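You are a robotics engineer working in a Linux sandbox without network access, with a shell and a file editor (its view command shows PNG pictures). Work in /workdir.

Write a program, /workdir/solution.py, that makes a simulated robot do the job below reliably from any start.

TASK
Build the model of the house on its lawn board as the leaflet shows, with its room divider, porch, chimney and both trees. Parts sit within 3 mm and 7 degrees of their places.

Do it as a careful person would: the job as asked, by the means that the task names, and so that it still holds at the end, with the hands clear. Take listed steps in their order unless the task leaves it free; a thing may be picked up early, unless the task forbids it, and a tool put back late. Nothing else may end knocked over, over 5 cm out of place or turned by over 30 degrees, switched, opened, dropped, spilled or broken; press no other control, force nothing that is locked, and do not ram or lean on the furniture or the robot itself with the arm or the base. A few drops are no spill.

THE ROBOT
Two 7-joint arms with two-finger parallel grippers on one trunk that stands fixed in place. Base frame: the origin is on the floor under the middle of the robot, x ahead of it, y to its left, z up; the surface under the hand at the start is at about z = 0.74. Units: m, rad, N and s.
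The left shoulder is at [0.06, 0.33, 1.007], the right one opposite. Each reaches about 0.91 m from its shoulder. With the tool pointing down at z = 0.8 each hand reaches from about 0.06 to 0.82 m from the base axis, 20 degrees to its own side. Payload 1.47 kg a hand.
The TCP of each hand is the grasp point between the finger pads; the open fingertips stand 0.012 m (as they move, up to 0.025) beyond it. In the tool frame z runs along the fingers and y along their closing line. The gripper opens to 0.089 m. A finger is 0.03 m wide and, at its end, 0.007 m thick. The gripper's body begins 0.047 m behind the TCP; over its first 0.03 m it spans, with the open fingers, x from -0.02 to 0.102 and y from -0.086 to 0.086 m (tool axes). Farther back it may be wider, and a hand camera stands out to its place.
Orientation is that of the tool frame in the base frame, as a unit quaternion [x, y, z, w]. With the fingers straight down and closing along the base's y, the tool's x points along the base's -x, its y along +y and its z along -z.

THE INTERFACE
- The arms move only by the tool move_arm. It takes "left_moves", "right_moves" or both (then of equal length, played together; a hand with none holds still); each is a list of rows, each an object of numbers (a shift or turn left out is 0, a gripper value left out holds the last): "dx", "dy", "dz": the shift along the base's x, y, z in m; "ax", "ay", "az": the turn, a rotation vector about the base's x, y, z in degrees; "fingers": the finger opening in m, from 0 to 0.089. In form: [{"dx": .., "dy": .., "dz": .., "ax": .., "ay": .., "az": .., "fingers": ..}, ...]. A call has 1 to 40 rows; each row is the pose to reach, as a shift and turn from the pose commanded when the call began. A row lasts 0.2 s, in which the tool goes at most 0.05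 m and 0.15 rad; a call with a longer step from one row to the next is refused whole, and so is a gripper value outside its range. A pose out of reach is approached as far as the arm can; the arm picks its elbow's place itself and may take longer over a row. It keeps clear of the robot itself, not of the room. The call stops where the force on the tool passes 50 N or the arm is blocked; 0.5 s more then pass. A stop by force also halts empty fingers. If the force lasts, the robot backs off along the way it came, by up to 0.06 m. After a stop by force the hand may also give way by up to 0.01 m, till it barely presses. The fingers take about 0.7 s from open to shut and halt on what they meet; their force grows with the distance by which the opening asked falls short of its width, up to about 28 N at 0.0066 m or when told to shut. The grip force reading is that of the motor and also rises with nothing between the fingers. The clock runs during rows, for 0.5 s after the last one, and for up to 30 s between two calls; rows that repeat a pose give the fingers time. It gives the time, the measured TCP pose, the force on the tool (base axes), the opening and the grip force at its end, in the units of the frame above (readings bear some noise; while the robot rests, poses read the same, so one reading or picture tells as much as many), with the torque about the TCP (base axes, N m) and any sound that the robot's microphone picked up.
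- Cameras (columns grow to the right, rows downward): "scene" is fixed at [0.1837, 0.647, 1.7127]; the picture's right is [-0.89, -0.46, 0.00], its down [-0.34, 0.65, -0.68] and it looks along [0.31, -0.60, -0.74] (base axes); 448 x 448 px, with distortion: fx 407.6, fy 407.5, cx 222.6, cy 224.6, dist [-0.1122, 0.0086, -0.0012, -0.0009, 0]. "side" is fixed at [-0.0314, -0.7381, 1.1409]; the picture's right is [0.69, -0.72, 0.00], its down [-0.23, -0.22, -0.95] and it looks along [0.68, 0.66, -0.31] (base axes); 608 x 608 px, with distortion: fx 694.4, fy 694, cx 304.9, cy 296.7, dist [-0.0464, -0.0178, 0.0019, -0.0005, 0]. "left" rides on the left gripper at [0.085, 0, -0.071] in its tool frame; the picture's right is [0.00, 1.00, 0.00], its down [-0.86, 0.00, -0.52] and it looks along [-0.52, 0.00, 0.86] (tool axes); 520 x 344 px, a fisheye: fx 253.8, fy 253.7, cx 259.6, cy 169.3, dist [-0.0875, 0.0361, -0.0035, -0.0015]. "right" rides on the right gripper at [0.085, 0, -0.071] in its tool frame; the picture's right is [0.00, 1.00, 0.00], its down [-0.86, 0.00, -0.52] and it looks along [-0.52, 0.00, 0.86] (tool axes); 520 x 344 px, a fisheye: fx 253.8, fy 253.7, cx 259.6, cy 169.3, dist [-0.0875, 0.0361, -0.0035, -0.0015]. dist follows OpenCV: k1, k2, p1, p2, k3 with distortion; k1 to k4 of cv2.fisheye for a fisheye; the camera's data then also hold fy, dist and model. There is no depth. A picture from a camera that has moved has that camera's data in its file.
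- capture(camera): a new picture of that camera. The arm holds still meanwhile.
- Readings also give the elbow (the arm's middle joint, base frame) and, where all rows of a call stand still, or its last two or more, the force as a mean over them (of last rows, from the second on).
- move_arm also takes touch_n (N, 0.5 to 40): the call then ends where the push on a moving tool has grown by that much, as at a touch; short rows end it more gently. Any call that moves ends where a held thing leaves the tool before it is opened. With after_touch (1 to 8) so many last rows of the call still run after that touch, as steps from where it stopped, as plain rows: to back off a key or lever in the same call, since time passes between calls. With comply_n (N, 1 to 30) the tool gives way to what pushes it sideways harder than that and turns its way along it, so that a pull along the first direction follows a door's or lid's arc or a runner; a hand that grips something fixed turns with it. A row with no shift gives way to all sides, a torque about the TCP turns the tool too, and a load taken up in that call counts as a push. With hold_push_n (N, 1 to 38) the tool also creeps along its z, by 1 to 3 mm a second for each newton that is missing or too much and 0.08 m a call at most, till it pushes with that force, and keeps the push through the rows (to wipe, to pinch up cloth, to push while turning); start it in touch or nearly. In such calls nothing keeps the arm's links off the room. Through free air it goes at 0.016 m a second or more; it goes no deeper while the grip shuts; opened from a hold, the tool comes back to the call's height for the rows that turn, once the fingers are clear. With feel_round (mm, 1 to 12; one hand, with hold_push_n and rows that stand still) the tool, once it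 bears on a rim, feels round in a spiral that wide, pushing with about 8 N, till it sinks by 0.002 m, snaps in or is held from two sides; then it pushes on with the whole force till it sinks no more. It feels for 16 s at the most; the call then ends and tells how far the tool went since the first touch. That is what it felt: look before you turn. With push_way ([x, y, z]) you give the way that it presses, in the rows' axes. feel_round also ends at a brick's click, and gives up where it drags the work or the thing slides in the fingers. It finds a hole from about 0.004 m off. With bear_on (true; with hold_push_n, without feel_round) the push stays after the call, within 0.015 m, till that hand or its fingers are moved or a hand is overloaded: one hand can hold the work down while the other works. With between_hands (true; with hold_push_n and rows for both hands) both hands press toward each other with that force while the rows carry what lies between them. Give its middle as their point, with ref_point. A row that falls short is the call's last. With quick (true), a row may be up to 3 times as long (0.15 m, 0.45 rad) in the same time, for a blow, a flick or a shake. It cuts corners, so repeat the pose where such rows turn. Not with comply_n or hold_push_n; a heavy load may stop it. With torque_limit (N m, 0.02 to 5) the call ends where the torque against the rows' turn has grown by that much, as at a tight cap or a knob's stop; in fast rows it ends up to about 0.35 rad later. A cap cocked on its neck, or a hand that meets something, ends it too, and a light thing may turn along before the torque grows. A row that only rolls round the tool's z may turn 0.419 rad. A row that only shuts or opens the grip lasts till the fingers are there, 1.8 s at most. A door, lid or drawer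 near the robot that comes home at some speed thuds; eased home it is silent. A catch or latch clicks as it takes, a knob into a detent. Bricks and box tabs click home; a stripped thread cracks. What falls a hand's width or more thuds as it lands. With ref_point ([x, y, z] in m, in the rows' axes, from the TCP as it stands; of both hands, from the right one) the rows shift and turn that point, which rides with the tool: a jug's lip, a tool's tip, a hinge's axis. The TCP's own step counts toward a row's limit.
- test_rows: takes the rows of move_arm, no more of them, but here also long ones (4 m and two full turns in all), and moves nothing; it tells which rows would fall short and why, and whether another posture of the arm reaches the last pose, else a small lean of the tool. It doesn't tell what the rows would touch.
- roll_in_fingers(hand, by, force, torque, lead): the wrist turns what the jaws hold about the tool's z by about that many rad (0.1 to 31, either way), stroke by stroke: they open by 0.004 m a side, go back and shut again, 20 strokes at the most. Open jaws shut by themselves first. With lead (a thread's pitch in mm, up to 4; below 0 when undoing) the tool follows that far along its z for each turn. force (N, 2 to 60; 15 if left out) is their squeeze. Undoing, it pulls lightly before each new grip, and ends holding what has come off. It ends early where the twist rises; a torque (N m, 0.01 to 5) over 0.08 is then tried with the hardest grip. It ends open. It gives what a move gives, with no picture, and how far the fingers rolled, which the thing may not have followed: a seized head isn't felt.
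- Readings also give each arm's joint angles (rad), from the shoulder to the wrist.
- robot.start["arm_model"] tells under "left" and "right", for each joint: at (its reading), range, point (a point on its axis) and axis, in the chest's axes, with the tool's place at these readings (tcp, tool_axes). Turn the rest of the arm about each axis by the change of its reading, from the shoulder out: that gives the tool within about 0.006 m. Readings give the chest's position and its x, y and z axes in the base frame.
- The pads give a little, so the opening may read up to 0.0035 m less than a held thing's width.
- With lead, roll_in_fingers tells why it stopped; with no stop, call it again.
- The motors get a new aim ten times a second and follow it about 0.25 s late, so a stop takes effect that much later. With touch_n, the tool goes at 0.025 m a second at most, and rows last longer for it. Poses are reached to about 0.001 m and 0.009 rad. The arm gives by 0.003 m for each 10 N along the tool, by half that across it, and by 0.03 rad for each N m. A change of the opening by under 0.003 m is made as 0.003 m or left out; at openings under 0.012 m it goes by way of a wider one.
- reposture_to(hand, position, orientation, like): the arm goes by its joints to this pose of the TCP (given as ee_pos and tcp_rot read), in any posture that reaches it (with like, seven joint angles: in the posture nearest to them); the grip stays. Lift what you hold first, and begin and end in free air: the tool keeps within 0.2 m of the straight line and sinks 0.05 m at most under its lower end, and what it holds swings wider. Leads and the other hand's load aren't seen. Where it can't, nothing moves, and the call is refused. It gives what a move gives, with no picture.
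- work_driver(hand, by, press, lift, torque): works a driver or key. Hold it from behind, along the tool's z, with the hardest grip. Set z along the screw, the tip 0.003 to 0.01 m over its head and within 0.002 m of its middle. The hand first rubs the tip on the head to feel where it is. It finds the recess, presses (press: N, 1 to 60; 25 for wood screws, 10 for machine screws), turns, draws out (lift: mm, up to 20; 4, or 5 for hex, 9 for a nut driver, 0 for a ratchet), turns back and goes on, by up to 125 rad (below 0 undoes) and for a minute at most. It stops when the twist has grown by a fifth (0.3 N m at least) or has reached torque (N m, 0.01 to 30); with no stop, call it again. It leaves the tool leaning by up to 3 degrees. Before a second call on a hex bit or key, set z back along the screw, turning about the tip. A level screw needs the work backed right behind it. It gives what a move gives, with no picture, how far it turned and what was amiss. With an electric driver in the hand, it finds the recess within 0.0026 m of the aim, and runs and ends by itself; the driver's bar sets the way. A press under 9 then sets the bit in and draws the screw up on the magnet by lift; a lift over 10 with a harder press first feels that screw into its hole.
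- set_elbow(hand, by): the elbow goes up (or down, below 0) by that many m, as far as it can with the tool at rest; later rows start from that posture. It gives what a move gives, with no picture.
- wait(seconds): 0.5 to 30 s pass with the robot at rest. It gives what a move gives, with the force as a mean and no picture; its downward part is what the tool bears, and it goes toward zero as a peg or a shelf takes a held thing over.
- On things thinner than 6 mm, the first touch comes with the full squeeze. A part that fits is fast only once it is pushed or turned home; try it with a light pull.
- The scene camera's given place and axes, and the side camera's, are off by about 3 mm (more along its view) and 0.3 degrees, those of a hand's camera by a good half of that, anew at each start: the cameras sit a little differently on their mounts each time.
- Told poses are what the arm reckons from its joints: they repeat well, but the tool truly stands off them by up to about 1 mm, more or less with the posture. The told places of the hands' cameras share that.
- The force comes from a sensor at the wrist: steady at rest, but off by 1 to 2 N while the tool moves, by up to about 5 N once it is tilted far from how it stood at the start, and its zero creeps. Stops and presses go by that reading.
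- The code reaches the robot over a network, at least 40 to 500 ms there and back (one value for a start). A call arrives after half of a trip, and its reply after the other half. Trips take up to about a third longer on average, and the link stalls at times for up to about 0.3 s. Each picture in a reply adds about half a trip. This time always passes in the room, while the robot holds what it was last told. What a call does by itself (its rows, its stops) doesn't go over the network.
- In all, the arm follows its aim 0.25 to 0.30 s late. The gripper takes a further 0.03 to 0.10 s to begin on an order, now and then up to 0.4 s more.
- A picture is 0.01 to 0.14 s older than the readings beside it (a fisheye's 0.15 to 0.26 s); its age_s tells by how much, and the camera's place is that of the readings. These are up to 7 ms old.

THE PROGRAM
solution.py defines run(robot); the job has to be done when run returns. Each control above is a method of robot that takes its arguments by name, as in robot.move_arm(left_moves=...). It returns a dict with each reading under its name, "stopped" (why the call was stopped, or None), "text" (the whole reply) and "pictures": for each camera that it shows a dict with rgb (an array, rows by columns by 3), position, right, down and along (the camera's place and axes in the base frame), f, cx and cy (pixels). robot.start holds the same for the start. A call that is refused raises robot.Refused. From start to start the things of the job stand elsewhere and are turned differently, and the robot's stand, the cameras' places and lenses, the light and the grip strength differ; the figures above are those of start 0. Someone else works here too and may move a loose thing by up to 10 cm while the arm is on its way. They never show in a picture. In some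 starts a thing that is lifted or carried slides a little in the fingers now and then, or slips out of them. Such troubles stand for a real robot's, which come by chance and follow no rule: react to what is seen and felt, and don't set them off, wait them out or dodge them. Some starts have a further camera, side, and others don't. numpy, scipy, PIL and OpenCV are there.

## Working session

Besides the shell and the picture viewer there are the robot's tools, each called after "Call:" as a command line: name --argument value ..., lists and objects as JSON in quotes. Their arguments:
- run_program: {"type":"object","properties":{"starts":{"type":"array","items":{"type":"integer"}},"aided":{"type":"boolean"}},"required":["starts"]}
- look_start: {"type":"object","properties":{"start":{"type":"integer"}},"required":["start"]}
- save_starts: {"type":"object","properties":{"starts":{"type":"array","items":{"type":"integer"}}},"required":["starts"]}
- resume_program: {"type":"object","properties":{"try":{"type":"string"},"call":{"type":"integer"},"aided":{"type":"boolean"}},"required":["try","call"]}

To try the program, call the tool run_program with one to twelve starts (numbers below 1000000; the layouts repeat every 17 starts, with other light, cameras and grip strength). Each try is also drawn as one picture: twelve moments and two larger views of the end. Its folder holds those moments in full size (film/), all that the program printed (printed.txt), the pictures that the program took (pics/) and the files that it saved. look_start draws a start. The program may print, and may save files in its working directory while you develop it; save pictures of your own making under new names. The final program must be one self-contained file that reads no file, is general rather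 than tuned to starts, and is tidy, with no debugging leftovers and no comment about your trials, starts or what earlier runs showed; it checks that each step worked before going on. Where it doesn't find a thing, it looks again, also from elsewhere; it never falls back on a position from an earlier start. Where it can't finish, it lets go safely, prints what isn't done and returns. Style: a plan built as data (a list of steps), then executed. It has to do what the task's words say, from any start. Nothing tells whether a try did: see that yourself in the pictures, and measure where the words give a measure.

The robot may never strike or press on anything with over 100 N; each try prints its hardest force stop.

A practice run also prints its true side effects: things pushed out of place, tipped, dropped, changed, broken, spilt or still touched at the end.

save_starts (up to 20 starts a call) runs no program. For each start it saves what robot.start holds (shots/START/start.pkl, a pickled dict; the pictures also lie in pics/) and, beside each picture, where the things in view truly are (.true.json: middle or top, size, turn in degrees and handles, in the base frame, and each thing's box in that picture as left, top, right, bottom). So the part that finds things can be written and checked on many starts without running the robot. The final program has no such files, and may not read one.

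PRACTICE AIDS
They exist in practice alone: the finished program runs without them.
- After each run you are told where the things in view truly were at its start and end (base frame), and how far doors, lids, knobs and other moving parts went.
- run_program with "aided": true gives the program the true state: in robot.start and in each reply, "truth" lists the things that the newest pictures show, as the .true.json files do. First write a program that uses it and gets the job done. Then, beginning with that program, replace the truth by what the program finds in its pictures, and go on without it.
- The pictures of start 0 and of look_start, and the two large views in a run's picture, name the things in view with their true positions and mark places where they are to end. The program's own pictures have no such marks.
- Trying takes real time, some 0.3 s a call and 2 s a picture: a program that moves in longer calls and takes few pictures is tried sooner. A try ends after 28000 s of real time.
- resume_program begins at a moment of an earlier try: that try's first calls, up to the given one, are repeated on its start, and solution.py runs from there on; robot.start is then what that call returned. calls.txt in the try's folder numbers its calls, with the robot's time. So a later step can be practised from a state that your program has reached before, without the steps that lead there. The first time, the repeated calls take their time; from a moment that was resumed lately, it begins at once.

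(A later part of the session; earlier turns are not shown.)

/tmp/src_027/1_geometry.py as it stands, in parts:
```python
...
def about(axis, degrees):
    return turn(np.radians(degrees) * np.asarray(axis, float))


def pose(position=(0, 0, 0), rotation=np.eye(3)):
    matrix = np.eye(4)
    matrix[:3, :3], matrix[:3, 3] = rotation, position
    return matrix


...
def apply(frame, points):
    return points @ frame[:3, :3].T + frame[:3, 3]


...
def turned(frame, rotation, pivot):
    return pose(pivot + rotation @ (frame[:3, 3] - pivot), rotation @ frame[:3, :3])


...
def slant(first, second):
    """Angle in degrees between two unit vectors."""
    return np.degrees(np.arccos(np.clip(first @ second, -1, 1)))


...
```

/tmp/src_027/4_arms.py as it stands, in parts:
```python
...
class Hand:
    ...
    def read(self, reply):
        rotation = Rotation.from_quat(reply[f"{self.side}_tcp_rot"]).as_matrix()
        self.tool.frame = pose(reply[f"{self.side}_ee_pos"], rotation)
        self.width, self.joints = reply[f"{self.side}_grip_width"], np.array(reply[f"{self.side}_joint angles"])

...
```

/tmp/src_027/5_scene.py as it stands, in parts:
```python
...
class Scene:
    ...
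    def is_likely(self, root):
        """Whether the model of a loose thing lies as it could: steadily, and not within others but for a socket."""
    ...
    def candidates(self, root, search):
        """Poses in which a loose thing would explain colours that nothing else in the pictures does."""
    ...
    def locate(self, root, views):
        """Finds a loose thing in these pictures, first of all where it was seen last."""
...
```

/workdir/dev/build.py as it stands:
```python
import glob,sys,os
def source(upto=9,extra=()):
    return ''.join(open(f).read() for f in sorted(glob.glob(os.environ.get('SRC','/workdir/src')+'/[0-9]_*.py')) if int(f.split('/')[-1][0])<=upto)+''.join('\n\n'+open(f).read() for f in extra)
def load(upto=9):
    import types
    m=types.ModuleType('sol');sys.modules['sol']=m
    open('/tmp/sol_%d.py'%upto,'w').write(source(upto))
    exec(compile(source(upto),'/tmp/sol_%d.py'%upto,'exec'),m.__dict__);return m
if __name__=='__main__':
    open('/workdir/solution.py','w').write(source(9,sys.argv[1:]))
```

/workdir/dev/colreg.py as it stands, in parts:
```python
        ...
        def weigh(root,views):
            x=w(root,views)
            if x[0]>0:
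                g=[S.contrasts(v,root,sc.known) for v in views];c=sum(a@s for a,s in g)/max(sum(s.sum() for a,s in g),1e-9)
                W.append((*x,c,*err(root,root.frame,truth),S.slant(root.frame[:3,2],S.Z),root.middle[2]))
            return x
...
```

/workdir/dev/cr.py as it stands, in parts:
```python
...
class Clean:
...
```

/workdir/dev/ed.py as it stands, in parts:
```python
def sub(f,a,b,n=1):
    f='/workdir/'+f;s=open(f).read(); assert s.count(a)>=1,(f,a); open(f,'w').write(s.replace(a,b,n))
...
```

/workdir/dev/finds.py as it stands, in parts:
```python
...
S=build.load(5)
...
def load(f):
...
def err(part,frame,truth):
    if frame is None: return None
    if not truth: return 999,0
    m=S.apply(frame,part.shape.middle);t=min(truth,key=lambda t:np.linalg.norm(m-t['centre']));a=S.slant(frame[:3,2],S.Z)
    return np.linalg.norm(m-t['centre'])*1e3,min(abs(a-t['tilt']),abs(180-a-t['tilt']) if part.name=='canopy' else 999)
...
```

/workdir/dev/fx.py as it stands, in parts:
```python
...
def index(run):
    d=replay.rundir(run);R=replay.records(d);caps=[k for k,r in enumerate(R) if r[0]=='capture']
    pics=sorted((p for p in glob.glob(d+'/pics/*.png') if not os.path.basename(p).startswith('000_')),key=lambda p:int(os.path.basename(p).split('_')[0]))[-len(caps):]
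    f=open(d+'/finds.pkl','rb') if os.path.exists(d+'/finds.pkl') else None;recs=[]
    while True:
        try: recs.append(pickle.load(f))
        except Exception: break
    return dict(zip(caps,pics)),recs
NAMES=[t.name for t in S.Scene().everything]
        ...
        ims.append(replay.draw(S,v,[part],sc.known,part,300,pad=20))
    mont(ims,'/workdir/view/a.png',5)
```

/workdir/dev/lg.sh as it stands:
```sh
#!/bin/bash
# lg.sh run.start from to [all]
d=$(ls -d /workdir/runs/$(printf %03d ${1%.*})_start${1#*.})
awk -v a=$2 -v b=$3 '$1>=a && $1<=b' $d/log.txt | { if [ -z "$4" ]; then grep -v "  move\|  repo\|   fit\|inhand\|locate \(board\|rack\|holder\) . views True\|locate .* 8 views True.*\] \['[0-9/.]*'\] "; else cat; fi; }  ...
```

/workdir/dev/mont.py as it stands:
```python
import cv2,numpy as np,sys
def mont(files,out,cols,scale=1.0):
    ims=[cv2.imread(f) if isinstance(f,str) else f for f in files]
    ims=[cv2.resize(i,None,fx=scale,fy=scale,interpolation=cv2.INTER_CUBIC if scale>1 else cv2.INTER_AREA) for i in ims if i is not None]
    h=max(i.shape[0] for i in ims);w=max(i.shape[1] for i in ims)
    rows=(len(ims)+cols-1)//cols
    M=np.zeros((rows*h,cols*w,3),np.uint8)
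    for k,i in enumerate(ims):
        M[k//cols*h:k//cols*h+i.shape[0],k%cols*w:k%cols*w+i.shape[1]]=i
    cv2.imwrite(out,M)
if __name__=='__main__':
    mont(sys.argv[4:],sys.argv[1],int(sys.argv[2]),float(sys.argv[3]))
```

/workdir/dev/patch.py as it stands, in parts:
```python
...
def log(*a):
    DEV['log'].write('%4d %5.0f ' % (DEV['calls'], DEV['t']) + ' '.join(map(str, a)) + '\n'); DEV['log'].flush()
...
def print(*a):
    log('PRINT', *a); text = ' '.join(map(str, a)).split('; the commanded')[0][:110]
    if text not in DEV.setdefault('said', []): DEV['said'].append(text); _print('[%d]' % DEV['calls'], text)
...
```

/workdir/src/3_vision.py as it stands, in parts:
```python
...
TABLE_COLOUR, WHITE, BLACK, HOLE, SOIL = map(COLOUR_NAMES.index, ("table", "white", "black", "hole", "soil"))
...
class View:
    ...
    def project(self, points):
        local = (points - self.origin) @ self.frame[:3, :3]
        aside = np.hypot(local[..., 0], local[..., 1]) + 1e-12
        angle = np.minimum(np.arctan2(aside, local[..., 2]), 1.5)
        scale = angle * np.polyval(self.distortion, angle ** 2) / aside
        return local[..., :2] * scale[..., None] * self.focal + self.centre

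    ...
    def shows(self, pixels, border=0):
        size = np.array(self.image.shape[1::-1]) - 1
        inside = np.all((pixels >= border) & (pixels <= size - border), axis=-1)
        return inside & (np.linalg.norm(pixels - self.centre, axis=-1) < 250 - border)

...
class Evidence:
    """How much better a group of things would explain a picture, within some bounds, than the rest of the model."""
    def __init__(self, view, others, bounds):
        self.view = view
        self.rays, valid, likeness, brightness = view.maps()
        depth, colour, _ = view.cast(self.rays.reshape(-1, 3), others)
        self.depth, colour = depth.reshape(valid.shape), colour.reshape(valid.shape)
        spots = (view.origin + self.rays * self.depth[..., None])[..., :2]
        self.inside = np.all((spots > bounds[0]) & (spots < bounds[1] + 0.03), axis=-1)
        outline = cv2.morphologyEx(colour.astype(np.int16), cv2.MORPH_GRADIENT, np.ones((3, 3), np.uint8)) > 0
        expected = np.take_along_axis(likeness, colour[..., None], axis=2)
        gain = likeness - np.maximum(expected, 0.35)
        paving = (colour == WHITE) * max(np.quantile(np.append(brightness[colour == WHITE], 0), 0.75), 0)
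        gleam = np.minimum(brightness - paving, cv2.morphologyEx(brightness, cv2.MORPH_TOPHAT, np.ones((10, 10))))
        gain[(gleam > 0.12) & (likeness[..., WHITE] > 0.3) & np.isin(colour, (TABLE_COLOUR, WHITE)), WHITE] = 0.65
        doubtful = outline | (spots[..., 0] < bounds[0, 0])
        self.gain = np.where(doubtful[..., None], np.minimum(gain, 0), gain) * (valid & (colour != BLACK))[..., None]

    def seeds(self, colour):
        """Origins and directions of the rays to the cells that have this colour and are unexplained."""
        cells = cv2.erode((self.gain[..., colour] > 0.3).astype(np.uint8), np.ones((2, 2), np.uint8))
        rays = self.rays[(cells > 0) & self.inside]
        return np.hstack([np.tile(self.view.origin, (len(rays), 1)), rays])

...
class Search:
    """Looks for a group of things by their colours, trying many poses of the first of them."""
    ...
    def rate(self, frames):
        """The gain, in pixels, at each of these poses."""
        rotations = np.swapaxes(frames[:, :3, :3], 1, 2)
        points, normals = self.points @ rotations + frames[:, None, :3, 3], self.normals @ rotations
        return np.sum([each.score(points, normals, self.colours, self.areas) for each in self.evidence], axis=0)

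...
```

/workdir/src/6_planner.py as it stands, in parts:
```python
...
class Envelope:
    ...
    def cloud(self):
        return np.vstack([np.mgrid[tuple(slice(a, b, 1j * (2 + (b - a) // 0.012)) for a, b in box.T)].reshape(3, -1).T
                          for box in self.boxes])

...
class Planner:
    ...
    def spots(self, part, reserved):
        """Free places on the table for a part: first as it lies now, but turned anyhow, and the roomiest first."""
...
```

```bash
cd /workdir/dev; W=230 ./lg.sh 29.151 560 700 | head -90; tail -3 ../runs/029_start151/log.txt; ls ../runs/029_start151
```

```text
 563 1184 STEP 10 build column real 1 cpu 1
 584 1222 locate column 8 views True [870.3 -356.4 777. ] tilt 10 true[281.3 25.6 -5. ] t0 NEW [19/0.68, 9/0.56, 22/0.72, 14/0.84, 6/0.70, 12/0.53, 3/0.63, 11/0.58, 7/0.58, 12/0.62, 10/0.58, 24/0.69, 14/0.83, 40/0.81, 9/0.71, 11/0
 584 1222 TAKE column right tilt 31/40 stretch 0.94/0.74 hold [-7.9 13.7 55.1] to [604.1 24.3 751.1]
 586 1238 locate column 1 views True [928. -263.7 744.3] tilt 90 true[339. 118.3 -37.7] t0 [71.8 124.6 -1.2 39.8 100.5 -119.6] [2/0.75, 13/0.70, 10/0.69, 7/0.65, 6/0.61, 7/0.60, 4/0.53, 3/0.53, 5/0.57, 9/0.74, 15/0.82, 13/0.78, 26
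 586 1238 PRINT column: it has moved
 593 1253 confirm divider size 1250 see 0.01 share 0.94 [0. -0. -0. 0. 0. 0.] true[0.1 -1.1 1.4] t0
 593 1253 confirm doorway wall size 2366 see 0.00 share 0.86 [-0. 0. -0. 0. 0. -0.] true[-0.3 -1.1 1. ] t0
 593 1253 confirm window wall size 1088 see 0.02 share 0.91 [0. -0. -0. 0.1 -0. -0.1] true[-0.3 -0.7 0.9] t0
 593 1253 confirm gable size 6244 see 0.05 share 0.88 [0. -0. -0. -0.1 0.1 -0. ] true[-0.5 -0.6 1. ] t0
 593 1253 confirm gable size 5299 see 0.02 share 0.88 [-0.1 0. 0.1 0.1 0. 0. ] true[-0.9 -0.8 1.2] t0
 593 1253 SLIDE column
 593 1253 PRINT column: there was no way to take it from where it lay
 634 1331 locate board 16 views True [655.7 -3.8 751.3] tilt 0 true[0.7 -1.8 1.3] t0 [1.1 -0.4 -0.1 0.1 -0. 0.3] [3375/0.77] 2.3s
 634 1331 locate rack 16 views True [684.8 288.2 749.8] tilt 0 true[0.8 -1.8 0.8] t0 [-1.2 -0.6 1.5 -0.1 0.1 -0.1] [1390/0.94] 0.2s
 634 1331 locate holder 16 views True [622.5 -330.4 749.9] tilt 0 true[1.5 -2.4 0.9] t0 [-0.7 0.9 1.5 -0.1 -0.1 -0.1] [686/0.82] 0.4s
 634 1331 locate roof 16 views True [763.8 -303.3 771.9] tilt 0 true[0.8 -2.3 0.9] t0 [-1.2 0.8 1. 0.1 -0.2 0.3] [684/0.91] 0.4s
 634 1331 locate canopy 16 views True [601.2 -493.4 745.5] tilt 0 true[1.2 -2.4 0.5] t0 [0. 1.3 0.9 0. -0. -0.4] [391/0.96] 0.2s
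 634 1331 locate maple 16 views True [653.8 -276.6 782.8] tilt 1 true[1.8 -1.6 0.8] t0 [-1.4 0.7 1.3 -0.4 1.3 0.2] [235/0.92] 0.1s
 634 1331 locate fir 16 views True [613.1 447.3 754.4] tilt 101 true[1.1 -1.7 -0.6] t101 [-0.4 -0.8 0.6 -0. -0. 0.1] [313/0.95] 0.2s
 634 1331 locate column 16 views True [870.4 -356.1 771.3] tilt 0 true[281.4 25.9 -10.7] t0 NEW [42/0.68, 24/0.60, 13/0.52, 14/0.68, 5/0.53, 11/0.63, 6/0.56, 5/0.57, 45/0.72, 44/0.70, 26/0.61, 42/0.68, 30/0.62, 13/0.52, 15/0.69, 1
 641 1372 confirm divider size 1265 see 0.01 share 0.91 [0.1 -0.1 -0.1 -0. 0. -0. ] true[0.2 -1.8 0.9] t0
 641 1372 confirm doorway wall size 2328 see 0.00 share 0.86 [-0. -0.1 -0. 0.1 -0. -0.1] true[-0.6 -1.5 0.8] t0
 641 1372 confirm window wall size 1089 see 0.03 share 0.93 [0. -0. -0. 0.1 0. -0.1] true[-0.9 -0.7 1. ] t0
 641 1372 confirm gable size 6337 see 0.05 share 0.88 [0.1 -0. -0. -0.1 0.1 -0. ] true[-1. -0.5 1.3] t0
 641 1372 confirm gable size 5388 see 0.02 share 0.87 [-0.1 0.1 0.1 -0.1 0.1 0. ] true[-1.8 -0.4 1.5] t0
 641 1372 TAKE column right tilt 30/30 stretch 0.94/0.76 hold [-3.5 13.2 57.7] to [600.1 25.7 754.2]
 644 1382 locate column 1 views True [869.2 -356.7 771.3] tilt 0 true[280.2 25.3 -10.7] t0 [-1.2 -0.6 0. -0. -0. 0. ] [8/0.88] 0.0s
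 646 1386 locate column 1 views True [906.6 -301.2 790.4] tilt 83 true[317.6 80.8 8.4] t0 [29.9 24.7 47.4 -81. 19.3 -0.4] [6/0.69, 7/0.53, 8/0.55, 12/0.59, 1/0.60, 8/0.60, 11/0.67, 8/0.54, 9/0.56, 7/0.69, 9/0.57, 1/0.66, 11/0.59, 
 646 1386 PRINT column: it has moved
 647 1391 grip r 0.0327 w32.9 F [0.0, 0.9, 0.3]
 656 1406 confirm divider size 1238 see 0.01 share 0.88 [-0. 0. 0. 0. -0. 0.] true[-0. -0.4 2.1] t0
 656 1406 confirm doorway wall size 2359 see 0.00 share 0.85 [-0. 0. -0. 0.1 0. -0.1] true[-0.9 -0.6 1.5] t0
 656 1406 confirm window wall size 872 see 0.03 share 0.91 [-0. -0. -0. 0. -0.1 -0.1] true[-1. -0.4 1.2] t0
 656 1406 confirm gable size 6113 see 0.05 share 0.88 [0. 0. 0. -0. 0.1 -0. ] true[-1. -0.3 1.4] t0
 656 1406 confirm gable size 5318 see 0.02 share 0.84 [-0. 0. 0.1 0. 0.1 0. ] true[-1.4 -0.6 1.2] t0
 656 1406 TAKE column right tilt 45/80 stretch 0.97/0.82 hold [-9.5 9.5 46.4] to [600.8 25.4 753.5]
 659 1417 locate column 1 views True [913.8 -302. 791.2] tilt 84 true[324.8 80. 9.2] t0 [8.1 -1.1 1.3 -1. 0.2 1.6] [22/0.79, 22/0.82] 0.1s
 659 1417 locate column 1 views True [918.3 -296.1 792.4] tilt 96 true[329.3 85.9 10.4] t0 [18.2 68.1 7.7 -3.9 -17.8 178.1] [18/0.75, 5/0.54, 4/0.55, 12/0.71, 0/0.50, 2/0.56, 8/0.71, 5/0.62, 7/0.59, 7/0.61, 8/0.59, 3/0.53, 9/0.65,
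 659 1417 PRINT column: it has moved
 660 1422 grip r 0.044899999999999995 w44.9 F [-0.7, 1.2, 0.2]
 668 1436 confirm divider size 1257 see 0.01 share 0.90 [0. -0.1 -0. 0. -0. -0. ] true[0.8 -0.8 1.2] t0
 668 1436 confirm doorway wall size 2365 see 0.00 share 0.83 [0.2 -0.2 -0.2 0. -0.1 -0.1] true[0.6 -0.9 0.7] t0
 668 1436 confirm window wall size 992 see 0.02 share 0.93 [0.1 -0.2 -0.1 0.1 -0. -0.1] true[0.5 -0.7 0.6] t0
 668 1436 confirm gable size 6293 see 0.05 share 0.87 [0. -0. -0. -0. 0.1 -0. ] true[0.1 -0.3 1. ] t0
 668 1436 confirm gable size 5324 see 0.02 share 0.86 [-0. 0. 0.1 0.1 0.1 0. ] true[-0.1 -0.5 0.9] t0
 668 1436 TAKE column right tilt 45/10 stretch 0.96/0.76 hold [-16.7 -16.7 50. ] to [618.3 -192.6 744.3]
 671 1450 locate column 1 views True [895. -196.1 744.3] tilt 90 true[306. 185.9 -37.7] t0 [-32.6 37. -51.5 1.3 8.9 -170.7] [17/0.75, 18/0.74, 8/0.61, 13/0.69, 10/0.65, 4/0.59, 2/0.58, 8/0.66, 10/0.65, 14/0.70, 9/0.67, 3/0.51, 3/0
 671 1450 PRINT column: it has moved
 672 1454 grip r 0.056900000000000006 w56.8 F [-0.5, 1.2, 0.4]
 680 1468 confirm divider size 1226 see 0.02 share 0.92 [0.1 -0.1 -0.1 0. 0. -0. ] true[0.3 -0.9 1.6] t0
 680 1468 confirm doorway wall size 2328 see 0.01 share 0.85 [0. -0.1 -0.1 0.1 -0. -0. ] true[0.2 -0.8 1.4] t0
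 680 1468 confirm window wall size 1091 see 0.02 share 0.93 [0. -0.1 -0. 0. 0. -0.1] true[0.1 -0.2 1.6] t0
 680 1468 confirm gable size 6333 see 0.06 share 0.88 [0. -0. -0. -0.1 0. -0. ] true[-0.1 -0.1 1.8] t0
 680 1468 confirm gable size 5387 see 0.01 share 0.85 [-0. 0. 0. -0. 0.1 -0. ] true[-0.7 -0.2 1.7] t0
 680 1468 SLIDE column
 680 1468 PRINT column: there was no way to take it from where it lay
 681 1481 grip r 0.0688 w68.8 F [0.7, 0.6, 0.2]
 694 1505 PRINT dev time cap
 694 1505 END real 409 cpu 97
 693  1505   repo l [ 300.   500.  1019.3] err [ 0.   0.3  0.1  0.2 -0.2 -0.1] like [-0.9 -0.5  0.   2.3  0.4  1.5  0.9] got [-0.9 -0.5 -0.   2.4  0.4  1.5  0.9]
 694  1505 PRINT dev time cap
 694  1505 END real 409 cpu 97
calls.txt
case584.pkl
case593.pkl
case641.pkl
case656.pkl
case668.pkl
case680.pkl
film
film.png
finds.pkl
log.txt
pics
printed.txt
rec.pkl
sights.pkl
solution.py
step10.pkl
```

View /workdir/runs/029_start151/film.png

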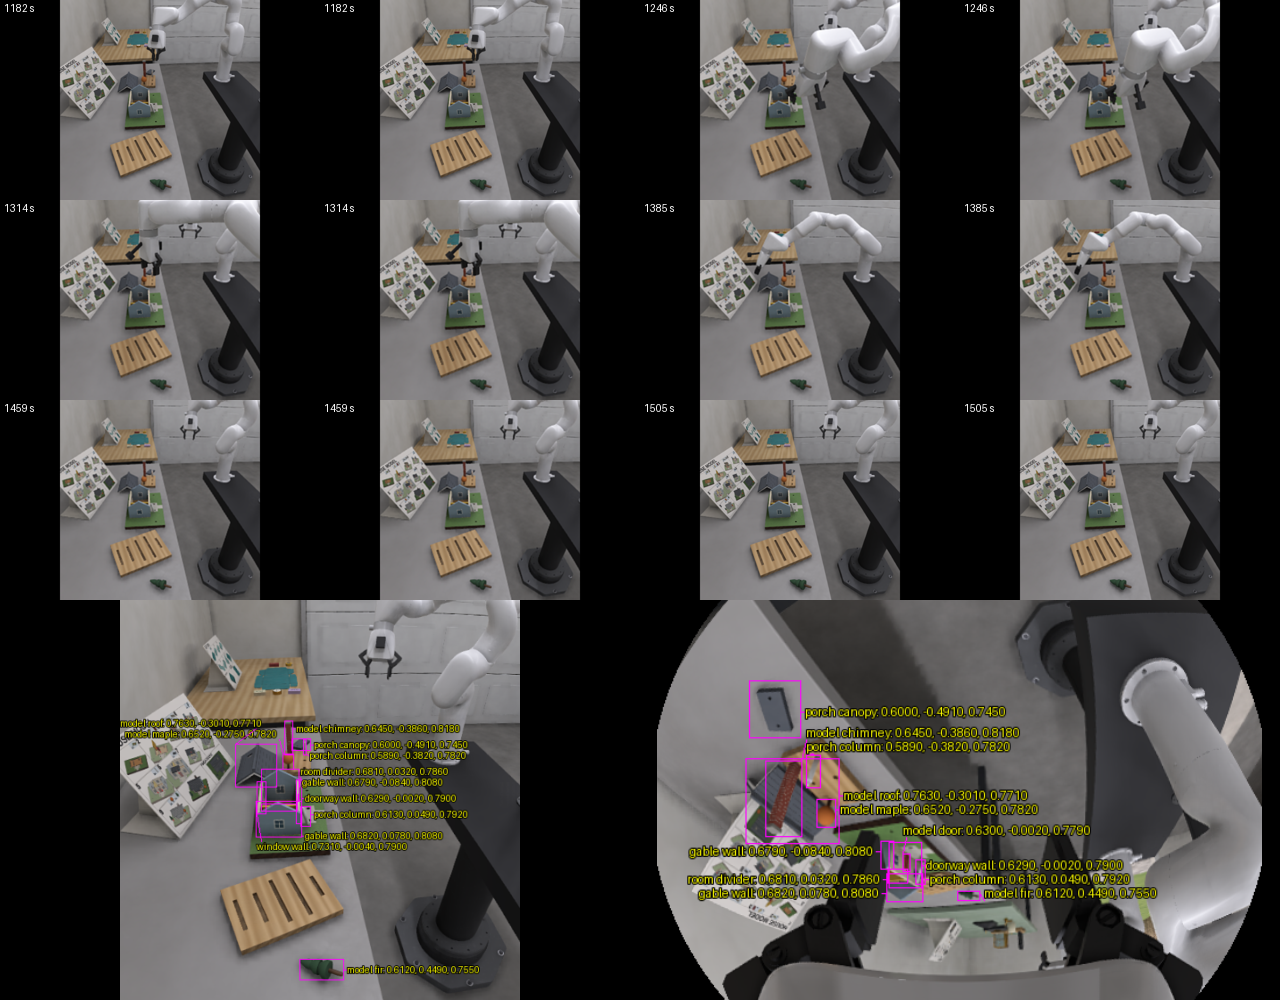

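```bash
cd /workdir/dev; export OMP_NUM_THREADS=1 OPENBLAS_NUM_THREADS=1; sed -n 120,224p ../src/2_models.py; cat > x.py <<'EOF'
import fx,finds,cv2,numpy as np,replay
from finds import S,err,crop,mont
r,sc,part,views,truth=fx.load('29.151:584:column')
print(sc.bounds,truth[:1])
ims=[]
for c in (np.array([.613,.049,.792]),np.array([.87,-.356,.777])):
    for v in views:
        px=v.project(c)
        if v.shows(px[None])[0]:
            rr=36;im=cv2.getRectSubPix(np.clip(255*(v.image[...,::-1]/255)**.8,0,255).astype(np.uint8),(2*rr,2*rr),tuple(map(float,px)));im=cv2.resize(im,(240,240),interpolation=cv2.INTER_CUBIC)[::-1,::-1].copy();cv2.putText(im,str(v.call),(3,14),0,.5,(0,0,255),1);ims.append(im)
mont(ims,'/workdir/view/a.png',5)
EOF
python3 x.py
```

```text
SHAPES = make_shapes()
ROUND = ("column", "maple", "fir")
TURNS_ALIKE = {"roof": 1, "chimney": 4, **dict.fromkeys(ROUND, 24)}

# The ways in which a part can lie on a level surface: turns away from upright.
LYING = {"gable": [(X, 90), (Y, 90), (Y, 147)], "column": [(Y, 90)], "chimney": [(Y, 89)],
         "canopy": [(Y, 90), (X, 90)], "fir": [(Y, 101), (Y, 64)], "maple": [(Y, 70)],
         "roof": [(X, 145), (X, -145), (X, 180)]}


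def socket(x, y, degrees=0, z=-FOOT):
    """The pose of a part on a board or stand, from millimetres."""
    return pose(np.array([x, y, z]) * MM, about(Z, degrees))


STOCK = {
    "rack": [("divider", socket(0, -88)), ("doorway wall", socket(0, -44)), ("window wall", socket(0, 0)),
             ("gable", socket(0, 44)), ("gable", socket(0, 88))],
    "holder": [("door", socket(-56, -28)), ("column", socket(0, -28)), ("column", socket(56, -28)),
               ("chimney", socket(56, 28))],
}
TREE_SOCKETS = [socket(-56, 28), socket(0, 28)]


class Thing:
    """Something on the table and where it is believed to be; it moves with its base, if it has one."""

    def __init__(self, name, shape, local=None, base=None):
        self.name, self.shape, self.local, self.base = name, shape, local, base
        self.grasped = None     # its pose in the fingers when they took it
        self.last, self.misses = None, []       # where it went astray, and where it was sought in vain since

    @property
    def frame(self):
        return self.local if self.base is None else self.base.frame @ self.local

    @frame.setter
    def frame(self, frame):
        self.local = frame if self.base is None else inverse(self.base.frame) @ frame

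    @property
    def middle(self):
        return apply(self.frame, self.shape.middle)

    @property
    def stance(self):
        """Its pose once the fingers have it: they set a flat part upright that leans in its slot."""
        in_slot = self.base is not None and self.base.name != "tool" and self.name not in ROUND
        return upright(self.frame) if in_slot else self.frame

    def attach(self, base):
        frame, self.base = self.frame, base
        self.frame = frame

    def lose(self):
        """Forgets where it is, except that it won't be far."""
        self.last, self.misses = self.frame, []
        self.base = self.local = None

    def doubt(self):
        """Forgets where it is, as it may never have been there."""
        self.misses.append(self.middle)
        self.base = self.local = None

    def odds(self, points):
        """How likely it is to have its middle at these points, from 0 to 1."""
        far = 0 if self.last is None else np.linalg.norm(points[..., :2] - self.last[:2, 3], axis=-1) / 0.2
        missed = sum(np.linalg.norm(points - miss, axis=-1) < 0.03 for miss in self.misses)
        return 0.4 ** missed / (1 + far ** 2)

    def symmetries(self):
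        count = TURNS_ALIKE.get(self.name, 2)
        return np.array([pose(rotation=about(Z, 360 * k / count)) for k in range(count)])

    def attitudes(self):
        """The rotations in which it can rest on the table."""
        return [np.eye(3), *(about(*way) for way in LYING.get(self.name, [(X, 90), (Y, 90), (X, 180)]))]

    def nearness(self, attitude):
        """The cosine of the angle by which it would have to tip to get into an attitude."""
        return np.max(self.symmetries()[:, :3, :3] @ self.frame[2, :3] @ attitude[2])

    def resting(self, rotation, level):
        """The pose over the origin in which it touches a level surface."""
        return pose((0, 0, level - (self.shape.hull @ rotation[2]).min()), rotation)

    def sits(self, base, place):
        """Whether it is in some place on a base; if so, it is from now on taken to be exactly there."""
        if self.local is None or np.any(np.greater(self.error(base.frame @ place), (2.7 * MM, 6))):
            return False
        self.base, self.local = base, place
        return True

    def is_under(self, others):
        """Whether one of some other things keeps it from being lifted."""
        return any(touches(self.shape, shifted(self.frame, Z * lift * MM), apply(other.frame, other.shape.cloud), -MM)
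                   for other in others for lift in (8, 16, 24, 32))

    def error(self, goal):
        """Distance and angle from a pose, allowing for its symmetry."""
        distance = np.linalg.norm(self.middle - apply(goal, self.shape.middle))
        if self.name in ROUND:
            return distance, slant(self.frame[:3, 2], goal[:3, 2])
        return distance, min(gap(self.frame, goal @ symmetry)[1] for symmetry in self.symmetries())Traceback (most recent call last):
  File "/workdir/dev/x.py", line 3, in <module>
    r,sc,part,views,truth=fx.load('29.151:584:column')
                          ~~~~~~~^^^^^^^^^^^^^^^^^^^^^
  File "/workdir/dev/fx.py", line 20, in load
    return get(run,[r for r in index(run)[1] if r['views'][-1]['call']==int(call) and NAMES[r['part']].startswith(name)][k])
  File "/workdir/dev/fx.py", line 16, in get
    pics=index(run)[0];r=dict(r,views=[dict(v,image=cv2.imread(pics[v['call']])[...,::-1]) for v in r['views']])
                                                               ~~~~^^^^^^^^^^^
KeyError: 568
```

View /workdir/view/a.png

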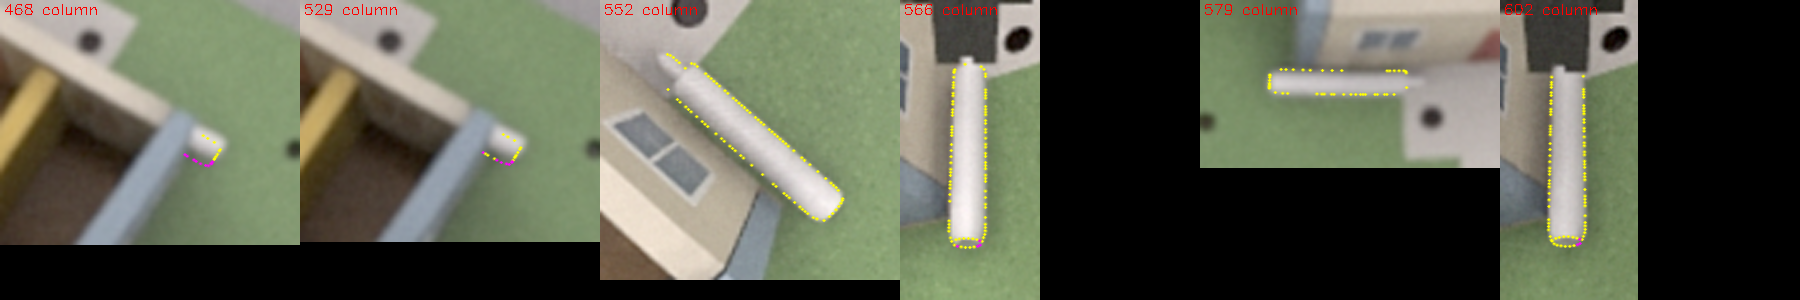

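```bash
cd /workdir/dev; export OMP_NUM_THREADS=1 OPENBLAS_NUM_THREADS=1; python3 - <<'EOF'
s=open('fx.py').read()
s=s.replace("    return dict(zip(caps,pics)),recs","    first=int(open(d+'/log.txt').readline().split()[0]);caps=[k+max(first-1,0) for k in caps]\n    return dict(zip(caps,pics)),recs")
open('fx.py','w').write(s)
EOF
python3 x.py
```

```text
[[ 1. -1.]
 [ 1.  1.]] [{'name': 'porch column', 'centre': [0.613, 0.049, 0.792], 'size': [0.01, 0.01, 0.064], 'yaw': -173.0, 'tilt': 164, 'foot_top_z': [0.759, 0.825]}]
```

View /workdir/view/a.png

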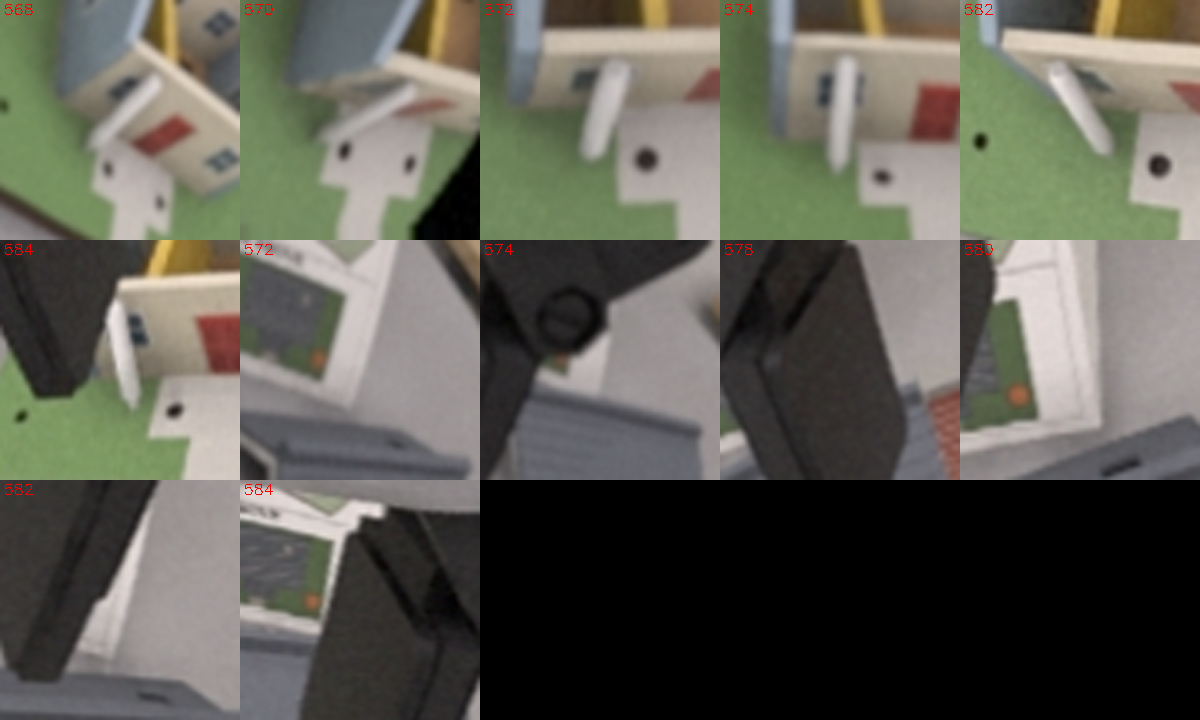

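```bash
cd /workdir/dev; export OMP_NUM_THREADS=1 OPENBLAS_NUM_THREADS=1; cat > x.py <<'EOF'
import fx,finds,cv2,numpy as np,replay,time
from finds import S,err,crop,mont
np.set_printoptions(precision=3,suppress=True,linewidth=200)
for case in ('29.151:584:column','29.151:634:column'):
  for last in (None,S.pose((.604,.025,.79))):
    r,sc,part,views,truth=fx.load(case);part.last=last
    R=S.about(S.Y,164);T=S.pose(np.array([.613,.049,.792])-R@part.shape.middle,R)
    part.frame=np.eye(4);s=S.Search([part],views,sc.known,sc.bounds)
    Ts=np.array([S.turned(T,S.about(S.Z,d),np.array([.613,.049,.792])) for d in range(0,360,30)]);rt=s.rate(Ts);print('true rate',rt.max());T=Ts[rt.argmax()]
    part.frame=T;print(' weigh true',sc.weigh(part,views),err(part,part.frame,truth),sc.is_likely(part))
    C=np.array(sc.candidates(part,s));print([(int(r),*(S.apply(f,part.shape.middle)*1e3).astype(int).tolist(),int(S.slant(f[:3,2],S.Z))) for r,f in zip(s.rate(C),C)])
    part.local=None;t=time.time();print(case,last is not None,sc.locate(part,views),part.middle,err(part,part.local,truth),time.time()-t)
EOF
python3 x.py
```

```text
true rate 70.8078059230862
 weigh true (np.float64(105.48071045118016), np.float64(0.8973214285714286)) (np.float64(2.640140030742227), np.float64(1.0518239764168698)) True
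[(195, 871, -353, 791, 0), (179, 871, -338, 791, 0), (171, 877, -358, 771, 0), (250, 876, -354, 797, 28), (234, 872, -338, 811, 30), (361, 800, -236, 884, 25), (252, 876, -341, 811, 43), (248, 880, -357, 800, 141), (118, 865, -197, 771, 0), (129, 844, -204, 790, 0), (46, 611, 47, 771, 0), (130, 864, -350, 771, 0), (42, 838, -334, 771, 0)]
29.151:584:column False True [ 0.87  -0.356  0.777] (np.float64(480.4293374245554), np.float64(154.08773263879868)) 9.367501497268677
true rate 70.8078059230862
 weigh true (np.float64(103.81264002391096), np.float64(0.8973214285714286)) (np.float64(2.640140030742227), np.float64(1.0518239764168698)) True
[(99, 615, 48, 791, 0), (48, 613, 48, 771, 0), (197, 874, -356, 791, 0), (180, 871, -338, 791, 0), (195, 617, 46, 797, 12), (50, 613, 48, 771, 2), (149, 616, 48, 797, 9), (385, 824, -226, 889, 72), (363, 798, -233, 887, 151), (30, 612, 45, 771, 0), (-143, 626, 46, 790, 0), (135, 870, -198, 771, 0), (77, 838, -202, 790, 0), (123, 845, -335, 790, 0), (-401, 604, 25, 822, 0)]
29.151:584:column True True [0.616 0.048 0.795] (np.float64(4.605401309073919), np.float64(151.91002954285415)) 4.919317245483398
true rate 57.4346658041152
 weigh true (np.float64(90.04593073880116), np.float64(0.7532133676092545)) (np.float64(2.4239605023504294), np.float64(0.15573430842925973)) True
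[(466, 868, -349, 791, 0), (399, 870, -347, 771, 0), (329, 874, -348, 764, 89), (606, 874, -348, 797, 38), (531, 875, -346, 787, 120), (614, 876, -353, 798, 36), (606, 871, -350, 791, 135), (559, 879, -344, 792, 129), (207, 875, -91, 790, 0), (336, 875, -353, 771, 0), (97, 858, -120, 790, 0), (455, 869, -347, 790, 0), (256, 856, -345, 771, 0)]
29.151:634:column False True [ 0.87  -0.356  0.771] (np.float64(480.44112943885307), np.float64(163.99781350852814)) 20.304444313049316
true rate 57.4346658041152
 weigh true (np.float64(88.64009354492508), np.float64(0.7532133676092545)) (np.float64(2.4239605023504294), np.float64(0.15573430842925973)) True
[(467, 867, -348, 791, 0), (397, 870, -348, 771, 0), (606, 871, -349, 792, 39), (564, 872, -347, 793, 31), (538, 857, -85, 830, 93), (546, 874, -91, 816, 107), (400, 853, -115, 841, 6), (-9, 613, 47, 771, 0), (-64, 618, 44, 790, 0), (157, 868, -187, 771, 0), (150, 869, -103, 790, 0), (94, 880, -106, 771, 0), (-792, 604, 25, 822, 0)]
29.151:634:column True True [0.614 0.047 0.795] (np.float64(3.7204257759696855), np.float64(0.018980036781073295)) 25.825334787368774
```

```bash
cd /workdir/dev; export OMP_NUM_THREADS=1 OPENBLAS_NUM_THREADS=1; cat > x.py <<'EOF'
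from cr import *
from mont import mont
import sys
ims=[]
for st in range(150,162):
    c=Clean('27.%d'%st);sc=c.sc;im=np.full((300,420,3),40,np.uint8)
    P=[]
    for v in c.survey:
        e=S.Evidence(v,sc.known,np.array([sc.bounds[0],sc.bounds[1]+[.3,0]]));sd=e.seeds(S.WHITE)
        P.append(sd[:,:3]+sd[:,3:]*((sc.table-sd[:,2])/sd[:,5])[:,None])
    P=np.vstack(P);f=lambda p:(int((.7-p[1])*300),int((1.25-p[0])*300))
    for p in sc.cloud()[::20]: cv2.circle(im,f(p),0,(0,160,0),-1)
    for p in P: cv2.circle(im,f(p),0,(255,255,255),-1)
    cv2.rectangle(im,f(sc.bounds[0]),f(sc.bounds[1]),(0,0,255),1);cv2.putText(im,'%d far %.3f'%(st,sc.bounds[1,0]),(3,290),0,.5,(0,255,255),1);ims.append(im)
mont(ims,'/workdir/view/a.png',4)
EOF
python3 x.py
```

```text
(no output)
```

View /workdir/view/a.png

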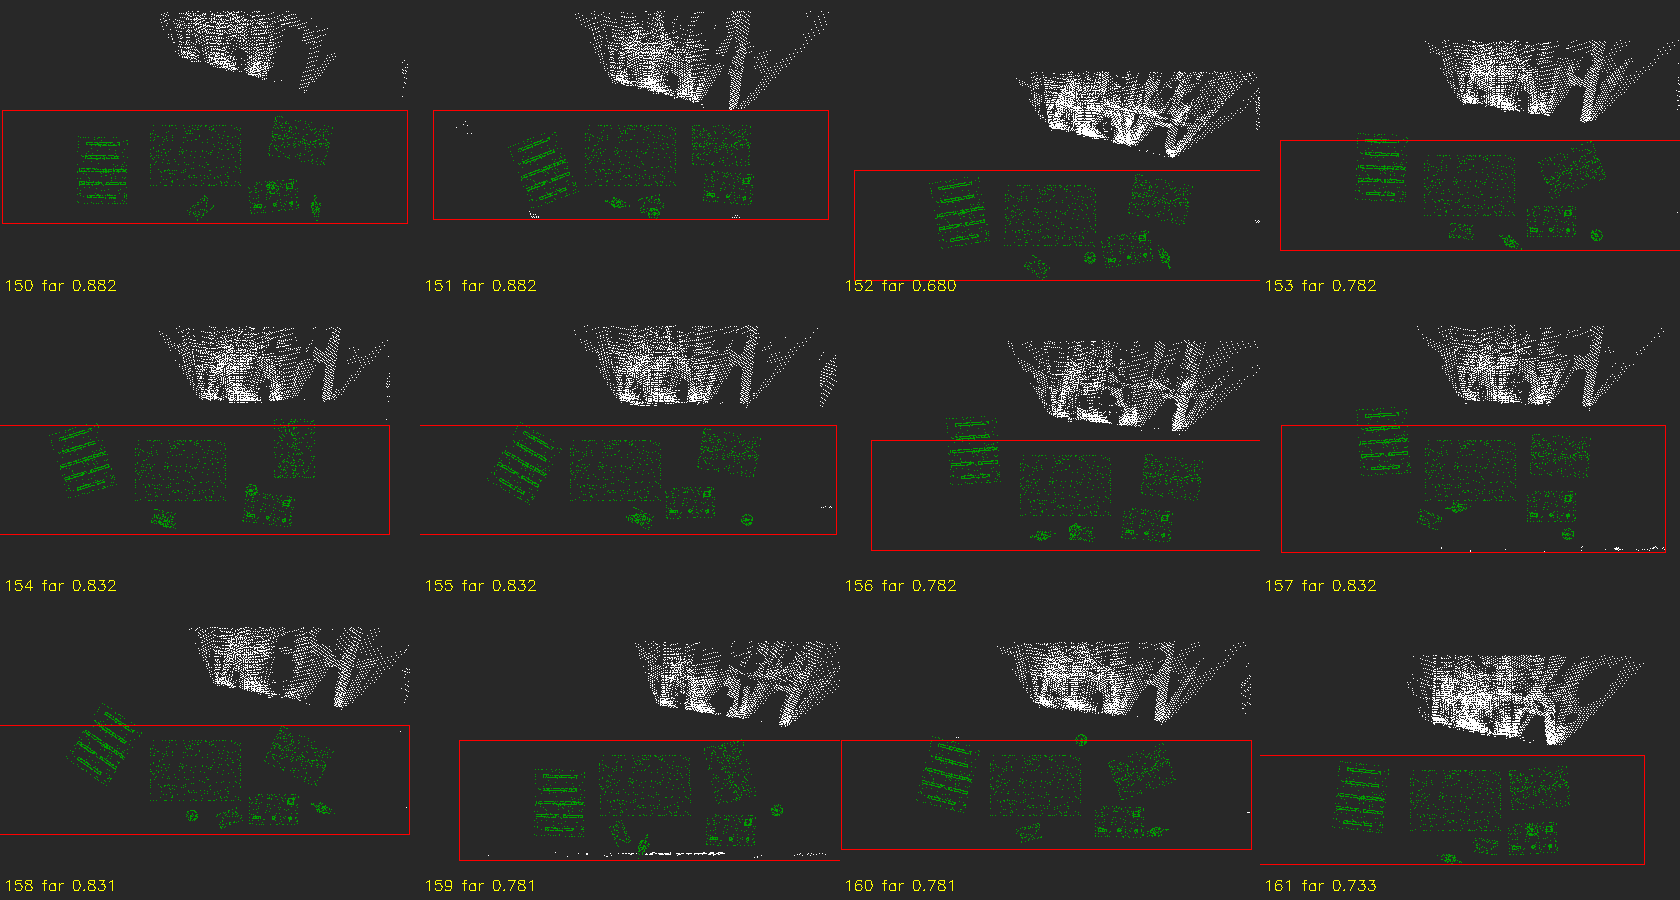

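```bash
cd /workdir/dev; export OMP_NUM_THREADS=1 OPENBLAS_NUM_THREADS=1; python3 - <<'EOF'
from ed import *
sub(V,"""        doubtful = outline | (spots[..., 0] < bounds[0, 0])
        self.gain = np.where(doubtful[..., None], np.minimum(gain, 0), gain) * (valid & (colour != BLACK))[..., None]
""","""        is_leaflet = (spots[..., :1] > bounds[1, 0]) & (np.arange(gain.shape[2]) == WHITE)
        doubtful = (outline | (spots[..., 0] < bounds[0, 0]))[..., None] | is_leaflet
        self.gain = np.where(doubtful, np.minimum(gain, 0), gain) * (valid & (colour != BLACK))[..., None]
""")
EOF
cat > x.py <<'EOF'
import fx,finds,cv2,numpy as np,replay,time
from finds import S,err,crop,mont
np.set_printoptions(precision=3,suppress=True,linewidth=200)
for case in ('29.151:584:column','29.151:634:column'):
  for last in (None,S.pose((.604,.025,.79))):
    r,sc,part,views,truth=fx.load(case);part.last=last
    part.frame=np.eye(4);s=S.Search([part],views,sc.known,sc.bounds)
    C=np.array(sc.candidates(part,s));print([(int(r),*(S.apply(f,part.shape.middle)*1e3).astype(int).tolist(),int(S.slant(f[:3,2],S.Z))) for r,f in zip(s.rate(C),C)])
    w=sc.weigh;W=[]
    def weigh(root,views):
        x=w(root,views);W.append('%d/%.2f(%.0f,%.0f)'%(*x,*err(root,root.frame,truth)));return x
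    sc.weigh=weigh
    part.local=None;t=time.time();print(case,last is not None,sc.locate(part,views),part.middle,np.round(err(part,part.local,truth)),'%.0fs'%(time.time()-t),[x for x in W if x[0]!='0'])
EOF
python3 x.py; sed -n 60,119p ../src/2_models.py | grep -n -i -A6 'column'
```

```text
[(89, 615, 47, 791, 0), (51, 613, 46, 771, 0), (2, 641, 23, 764, 89), (2, 637, 48, 781, 0), (0, 628, 69, 744, 89), (0, 601, 75, 744, 89), (203, 617, 45, 796, 15), (52, 613, 46, 769, 2), (204, 618, 46, 796, 15), (90, 621, 47, 813, 14), (84, 613, 47, 763, 8), (32, 612, 46, 771, 0), (-108, 623, 45, 790, 0), (-3, 637, 44, 771, 0), (0, 638, 22, 771, 0)]
29.151:584:column False True [0.615 0.048 0.791] [3. 1.] 7s ['57/0.76(3,147)', '3/0.62(21,164)', '20/0.61(3,144)', '3/0.63(21,164)', '36/0.69(3,144)', '35/0.69(2,143)', '2/0.56(21,164)', '80/0.85(4,152)', '114/0.91(3,1)', '19/0.79(7,2)']
[(89, 615, 47, 791, 0), (51, 613, 46, 771, 0), (2, 641, 23, 764, 89), (2, 637, 48, 781, 0), (0, 628, 69, 744, 89), (0, 601, 75, 744, 89), (203, 617, 45, 796, 15), (52, 613, 46, 769, 2), (204, 618, 46, 796, 15), (90, 621, 47, 813, 14), (84, 613, 47, 763, 8), (32, 612, 46, 771, 0), (-108, 623, 45, 790, 0), (-3, 637, 44, 771, 0), (0, 638, 22, 771, 0), (-401, 604, 25, 822, 0)]
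29.151:584:column True True [0.615 0.048 0.791] [3. 1.] 7s ['56/0.76(3,147)', '3/0.62(21,164)', '19/0.61(3,144)', '3/0.63(21,164)', '36/0.69(3,144)', '34/0.69(2,143)', '2/0.56(21,164)', '79/0.85(4,152)', '112/0.91(3,1)', '19/0.79(7,2)']
[(192, 864, -320, 754, 89), (185, 873, -330, 744, 89), (159, 856, -314, 764, 89), (27, 614, 47, 791, 0), (20, 613, 46, 771, 0), (0, 688, 47, 744, 89), (197, 871, -330, 746, 87), (165, 615, 47, 798, 6), (202, 868, -334, 750, 94), (192, 863, -331, 752, 111), (185, 863, -330, 755, 79), (-3, 612, 47, 771, 0), (-84, 619, 47, 790, 0), (-43, 833, -353, 771, 0), (-98, 823, -338, 790, 0), (-70, 831, -279, 790, 0)]
29.151:634:column False True [0.615 0.047 0.794] [3. 2.] 33s ['49/0.70(454,74)', '60/0.74(460,74)', '31/0.64(448,74)', '39/0.61(4,155)', '48/0.69(454,74)', '56/0.67(5,148)', '44/0.68(456,74)', '33/0.64(452,74)', '37/0.66(455,74)', '70/0.71(6,149)', '12/0.53(463,164)', '49/0.70(453,74)', '20/0.57(471,74)', '30/0.58(3,144)', '22/0.55(3,143)', '49/0.70(453,74)', '68/0.74(453,74)', '24/0.59(462,74)', '54/0.67(2,5)', '3/0.55(21,164)', '67/0.72(7,147)', '9/0.50(459,164)', '42/0.67(454,74)', '54/0.72(461,74)', '22/0.59(465,164)', '34/0.59(3,148)', '3/0.52(21,164)', '24/0.55(3,144)', '50/0.69(453,74)', '36/0.60(3,145)', '68/0.75(450,64)', '17/0.56(473,74)', '2/0.50(21,164)', '72/0.70(5,150)', '9/0.50(459,164)', '73/0.71(3,2)', '22/0.55(7,6)']
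[(192, 864, -320, 754, 89), (29, 615, 47, 791, 0), (20, 613, 46, 771, 0), (0, 688, 47, 744, 89), (0, 685, 64, 744, 89), (0, 637, 19, 744, 89), (191, 616, 46, 798, 12), (43, 611, 46, 768, 3), (221, 616, 47, 798, 11), (205, 866, -320, 751, 98), (161, 863, -340, 754, 135), (10, 612, 48, 771, 0), (-137, 620, 47, 790, 0), (-14, 832, -348, 771, 0), (-109, 822, -340, 790, 0), (-68, 830, -280, 790, 0), (-792, 604, 25, 822, 0)]
29.151:634:column True True [0.616 0.048 0.798] [  7. 149.] 35s ['8/0.70(454,74)', '74/0.71(5,150)', '26/0.56(2,145)', '2/0.51(21,164)', '20/0.54(3,144)', '8/0.70(453,74)', '1/0.62(462,46)', '3/0.54(21,164)', '63/0.71(7,147)', '7/0.67(453,74)', '3/0.53(21,164)', '11/0.76(460,74)', '50/0.65(3,147)', '6/0.68(459,74)', '77/0.71(7,149)', '3/0.53(21,164)', '32/0.59(2,143)', '7/0.68(456,74)', '2/0.51(21,164)', '31/0.61(3,143)', '3/0.56(464,164)', '60/0.68(7,149)', '7/0.68(454,74)', '2/0.50(21,164)', '10/0.73(454,74)', '5/0.64(460,74)', '4/0.61(470,74)', '32/0.60(3,143)', '8/0.69(453,74)', '30/0.59(3,145)', '35/0.61(2,3)', '10/0.72(455,74)', '2/0.52(21,164)', '62/0.69(6,148)', '2/0.55(458,164)', '73/0.71(3,1)', '14/0.50(6,3)']
51:        "column": Shape([post(5, 56, "white"), lathe([(2.6, 55), (2.6, 61.5), (1.8, 64)], "white", sides=12)],
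52-                        spacing=2 * MM),
53-        "canopy": Shape([box((-23, 23), (-40, 40), (0, 10), "slate")]
54-                        + [lathe([(2.9, -0.06), (2.9, 10.06)], "hole", (0, y), 12) for y in (-28, 28)]),
55-        "roof": roof_shape(),
56-        "chimney": Shape([tab(0, 17.7, 17.7, "brick", 132), box((-11, 11), (-11, 11), (130.5, 136), "stone")]),
57-        "maple": Shape([post(4, 28, "bark"), lathe(ball, "orange", sides=24)], spacing=2 * MM),
```

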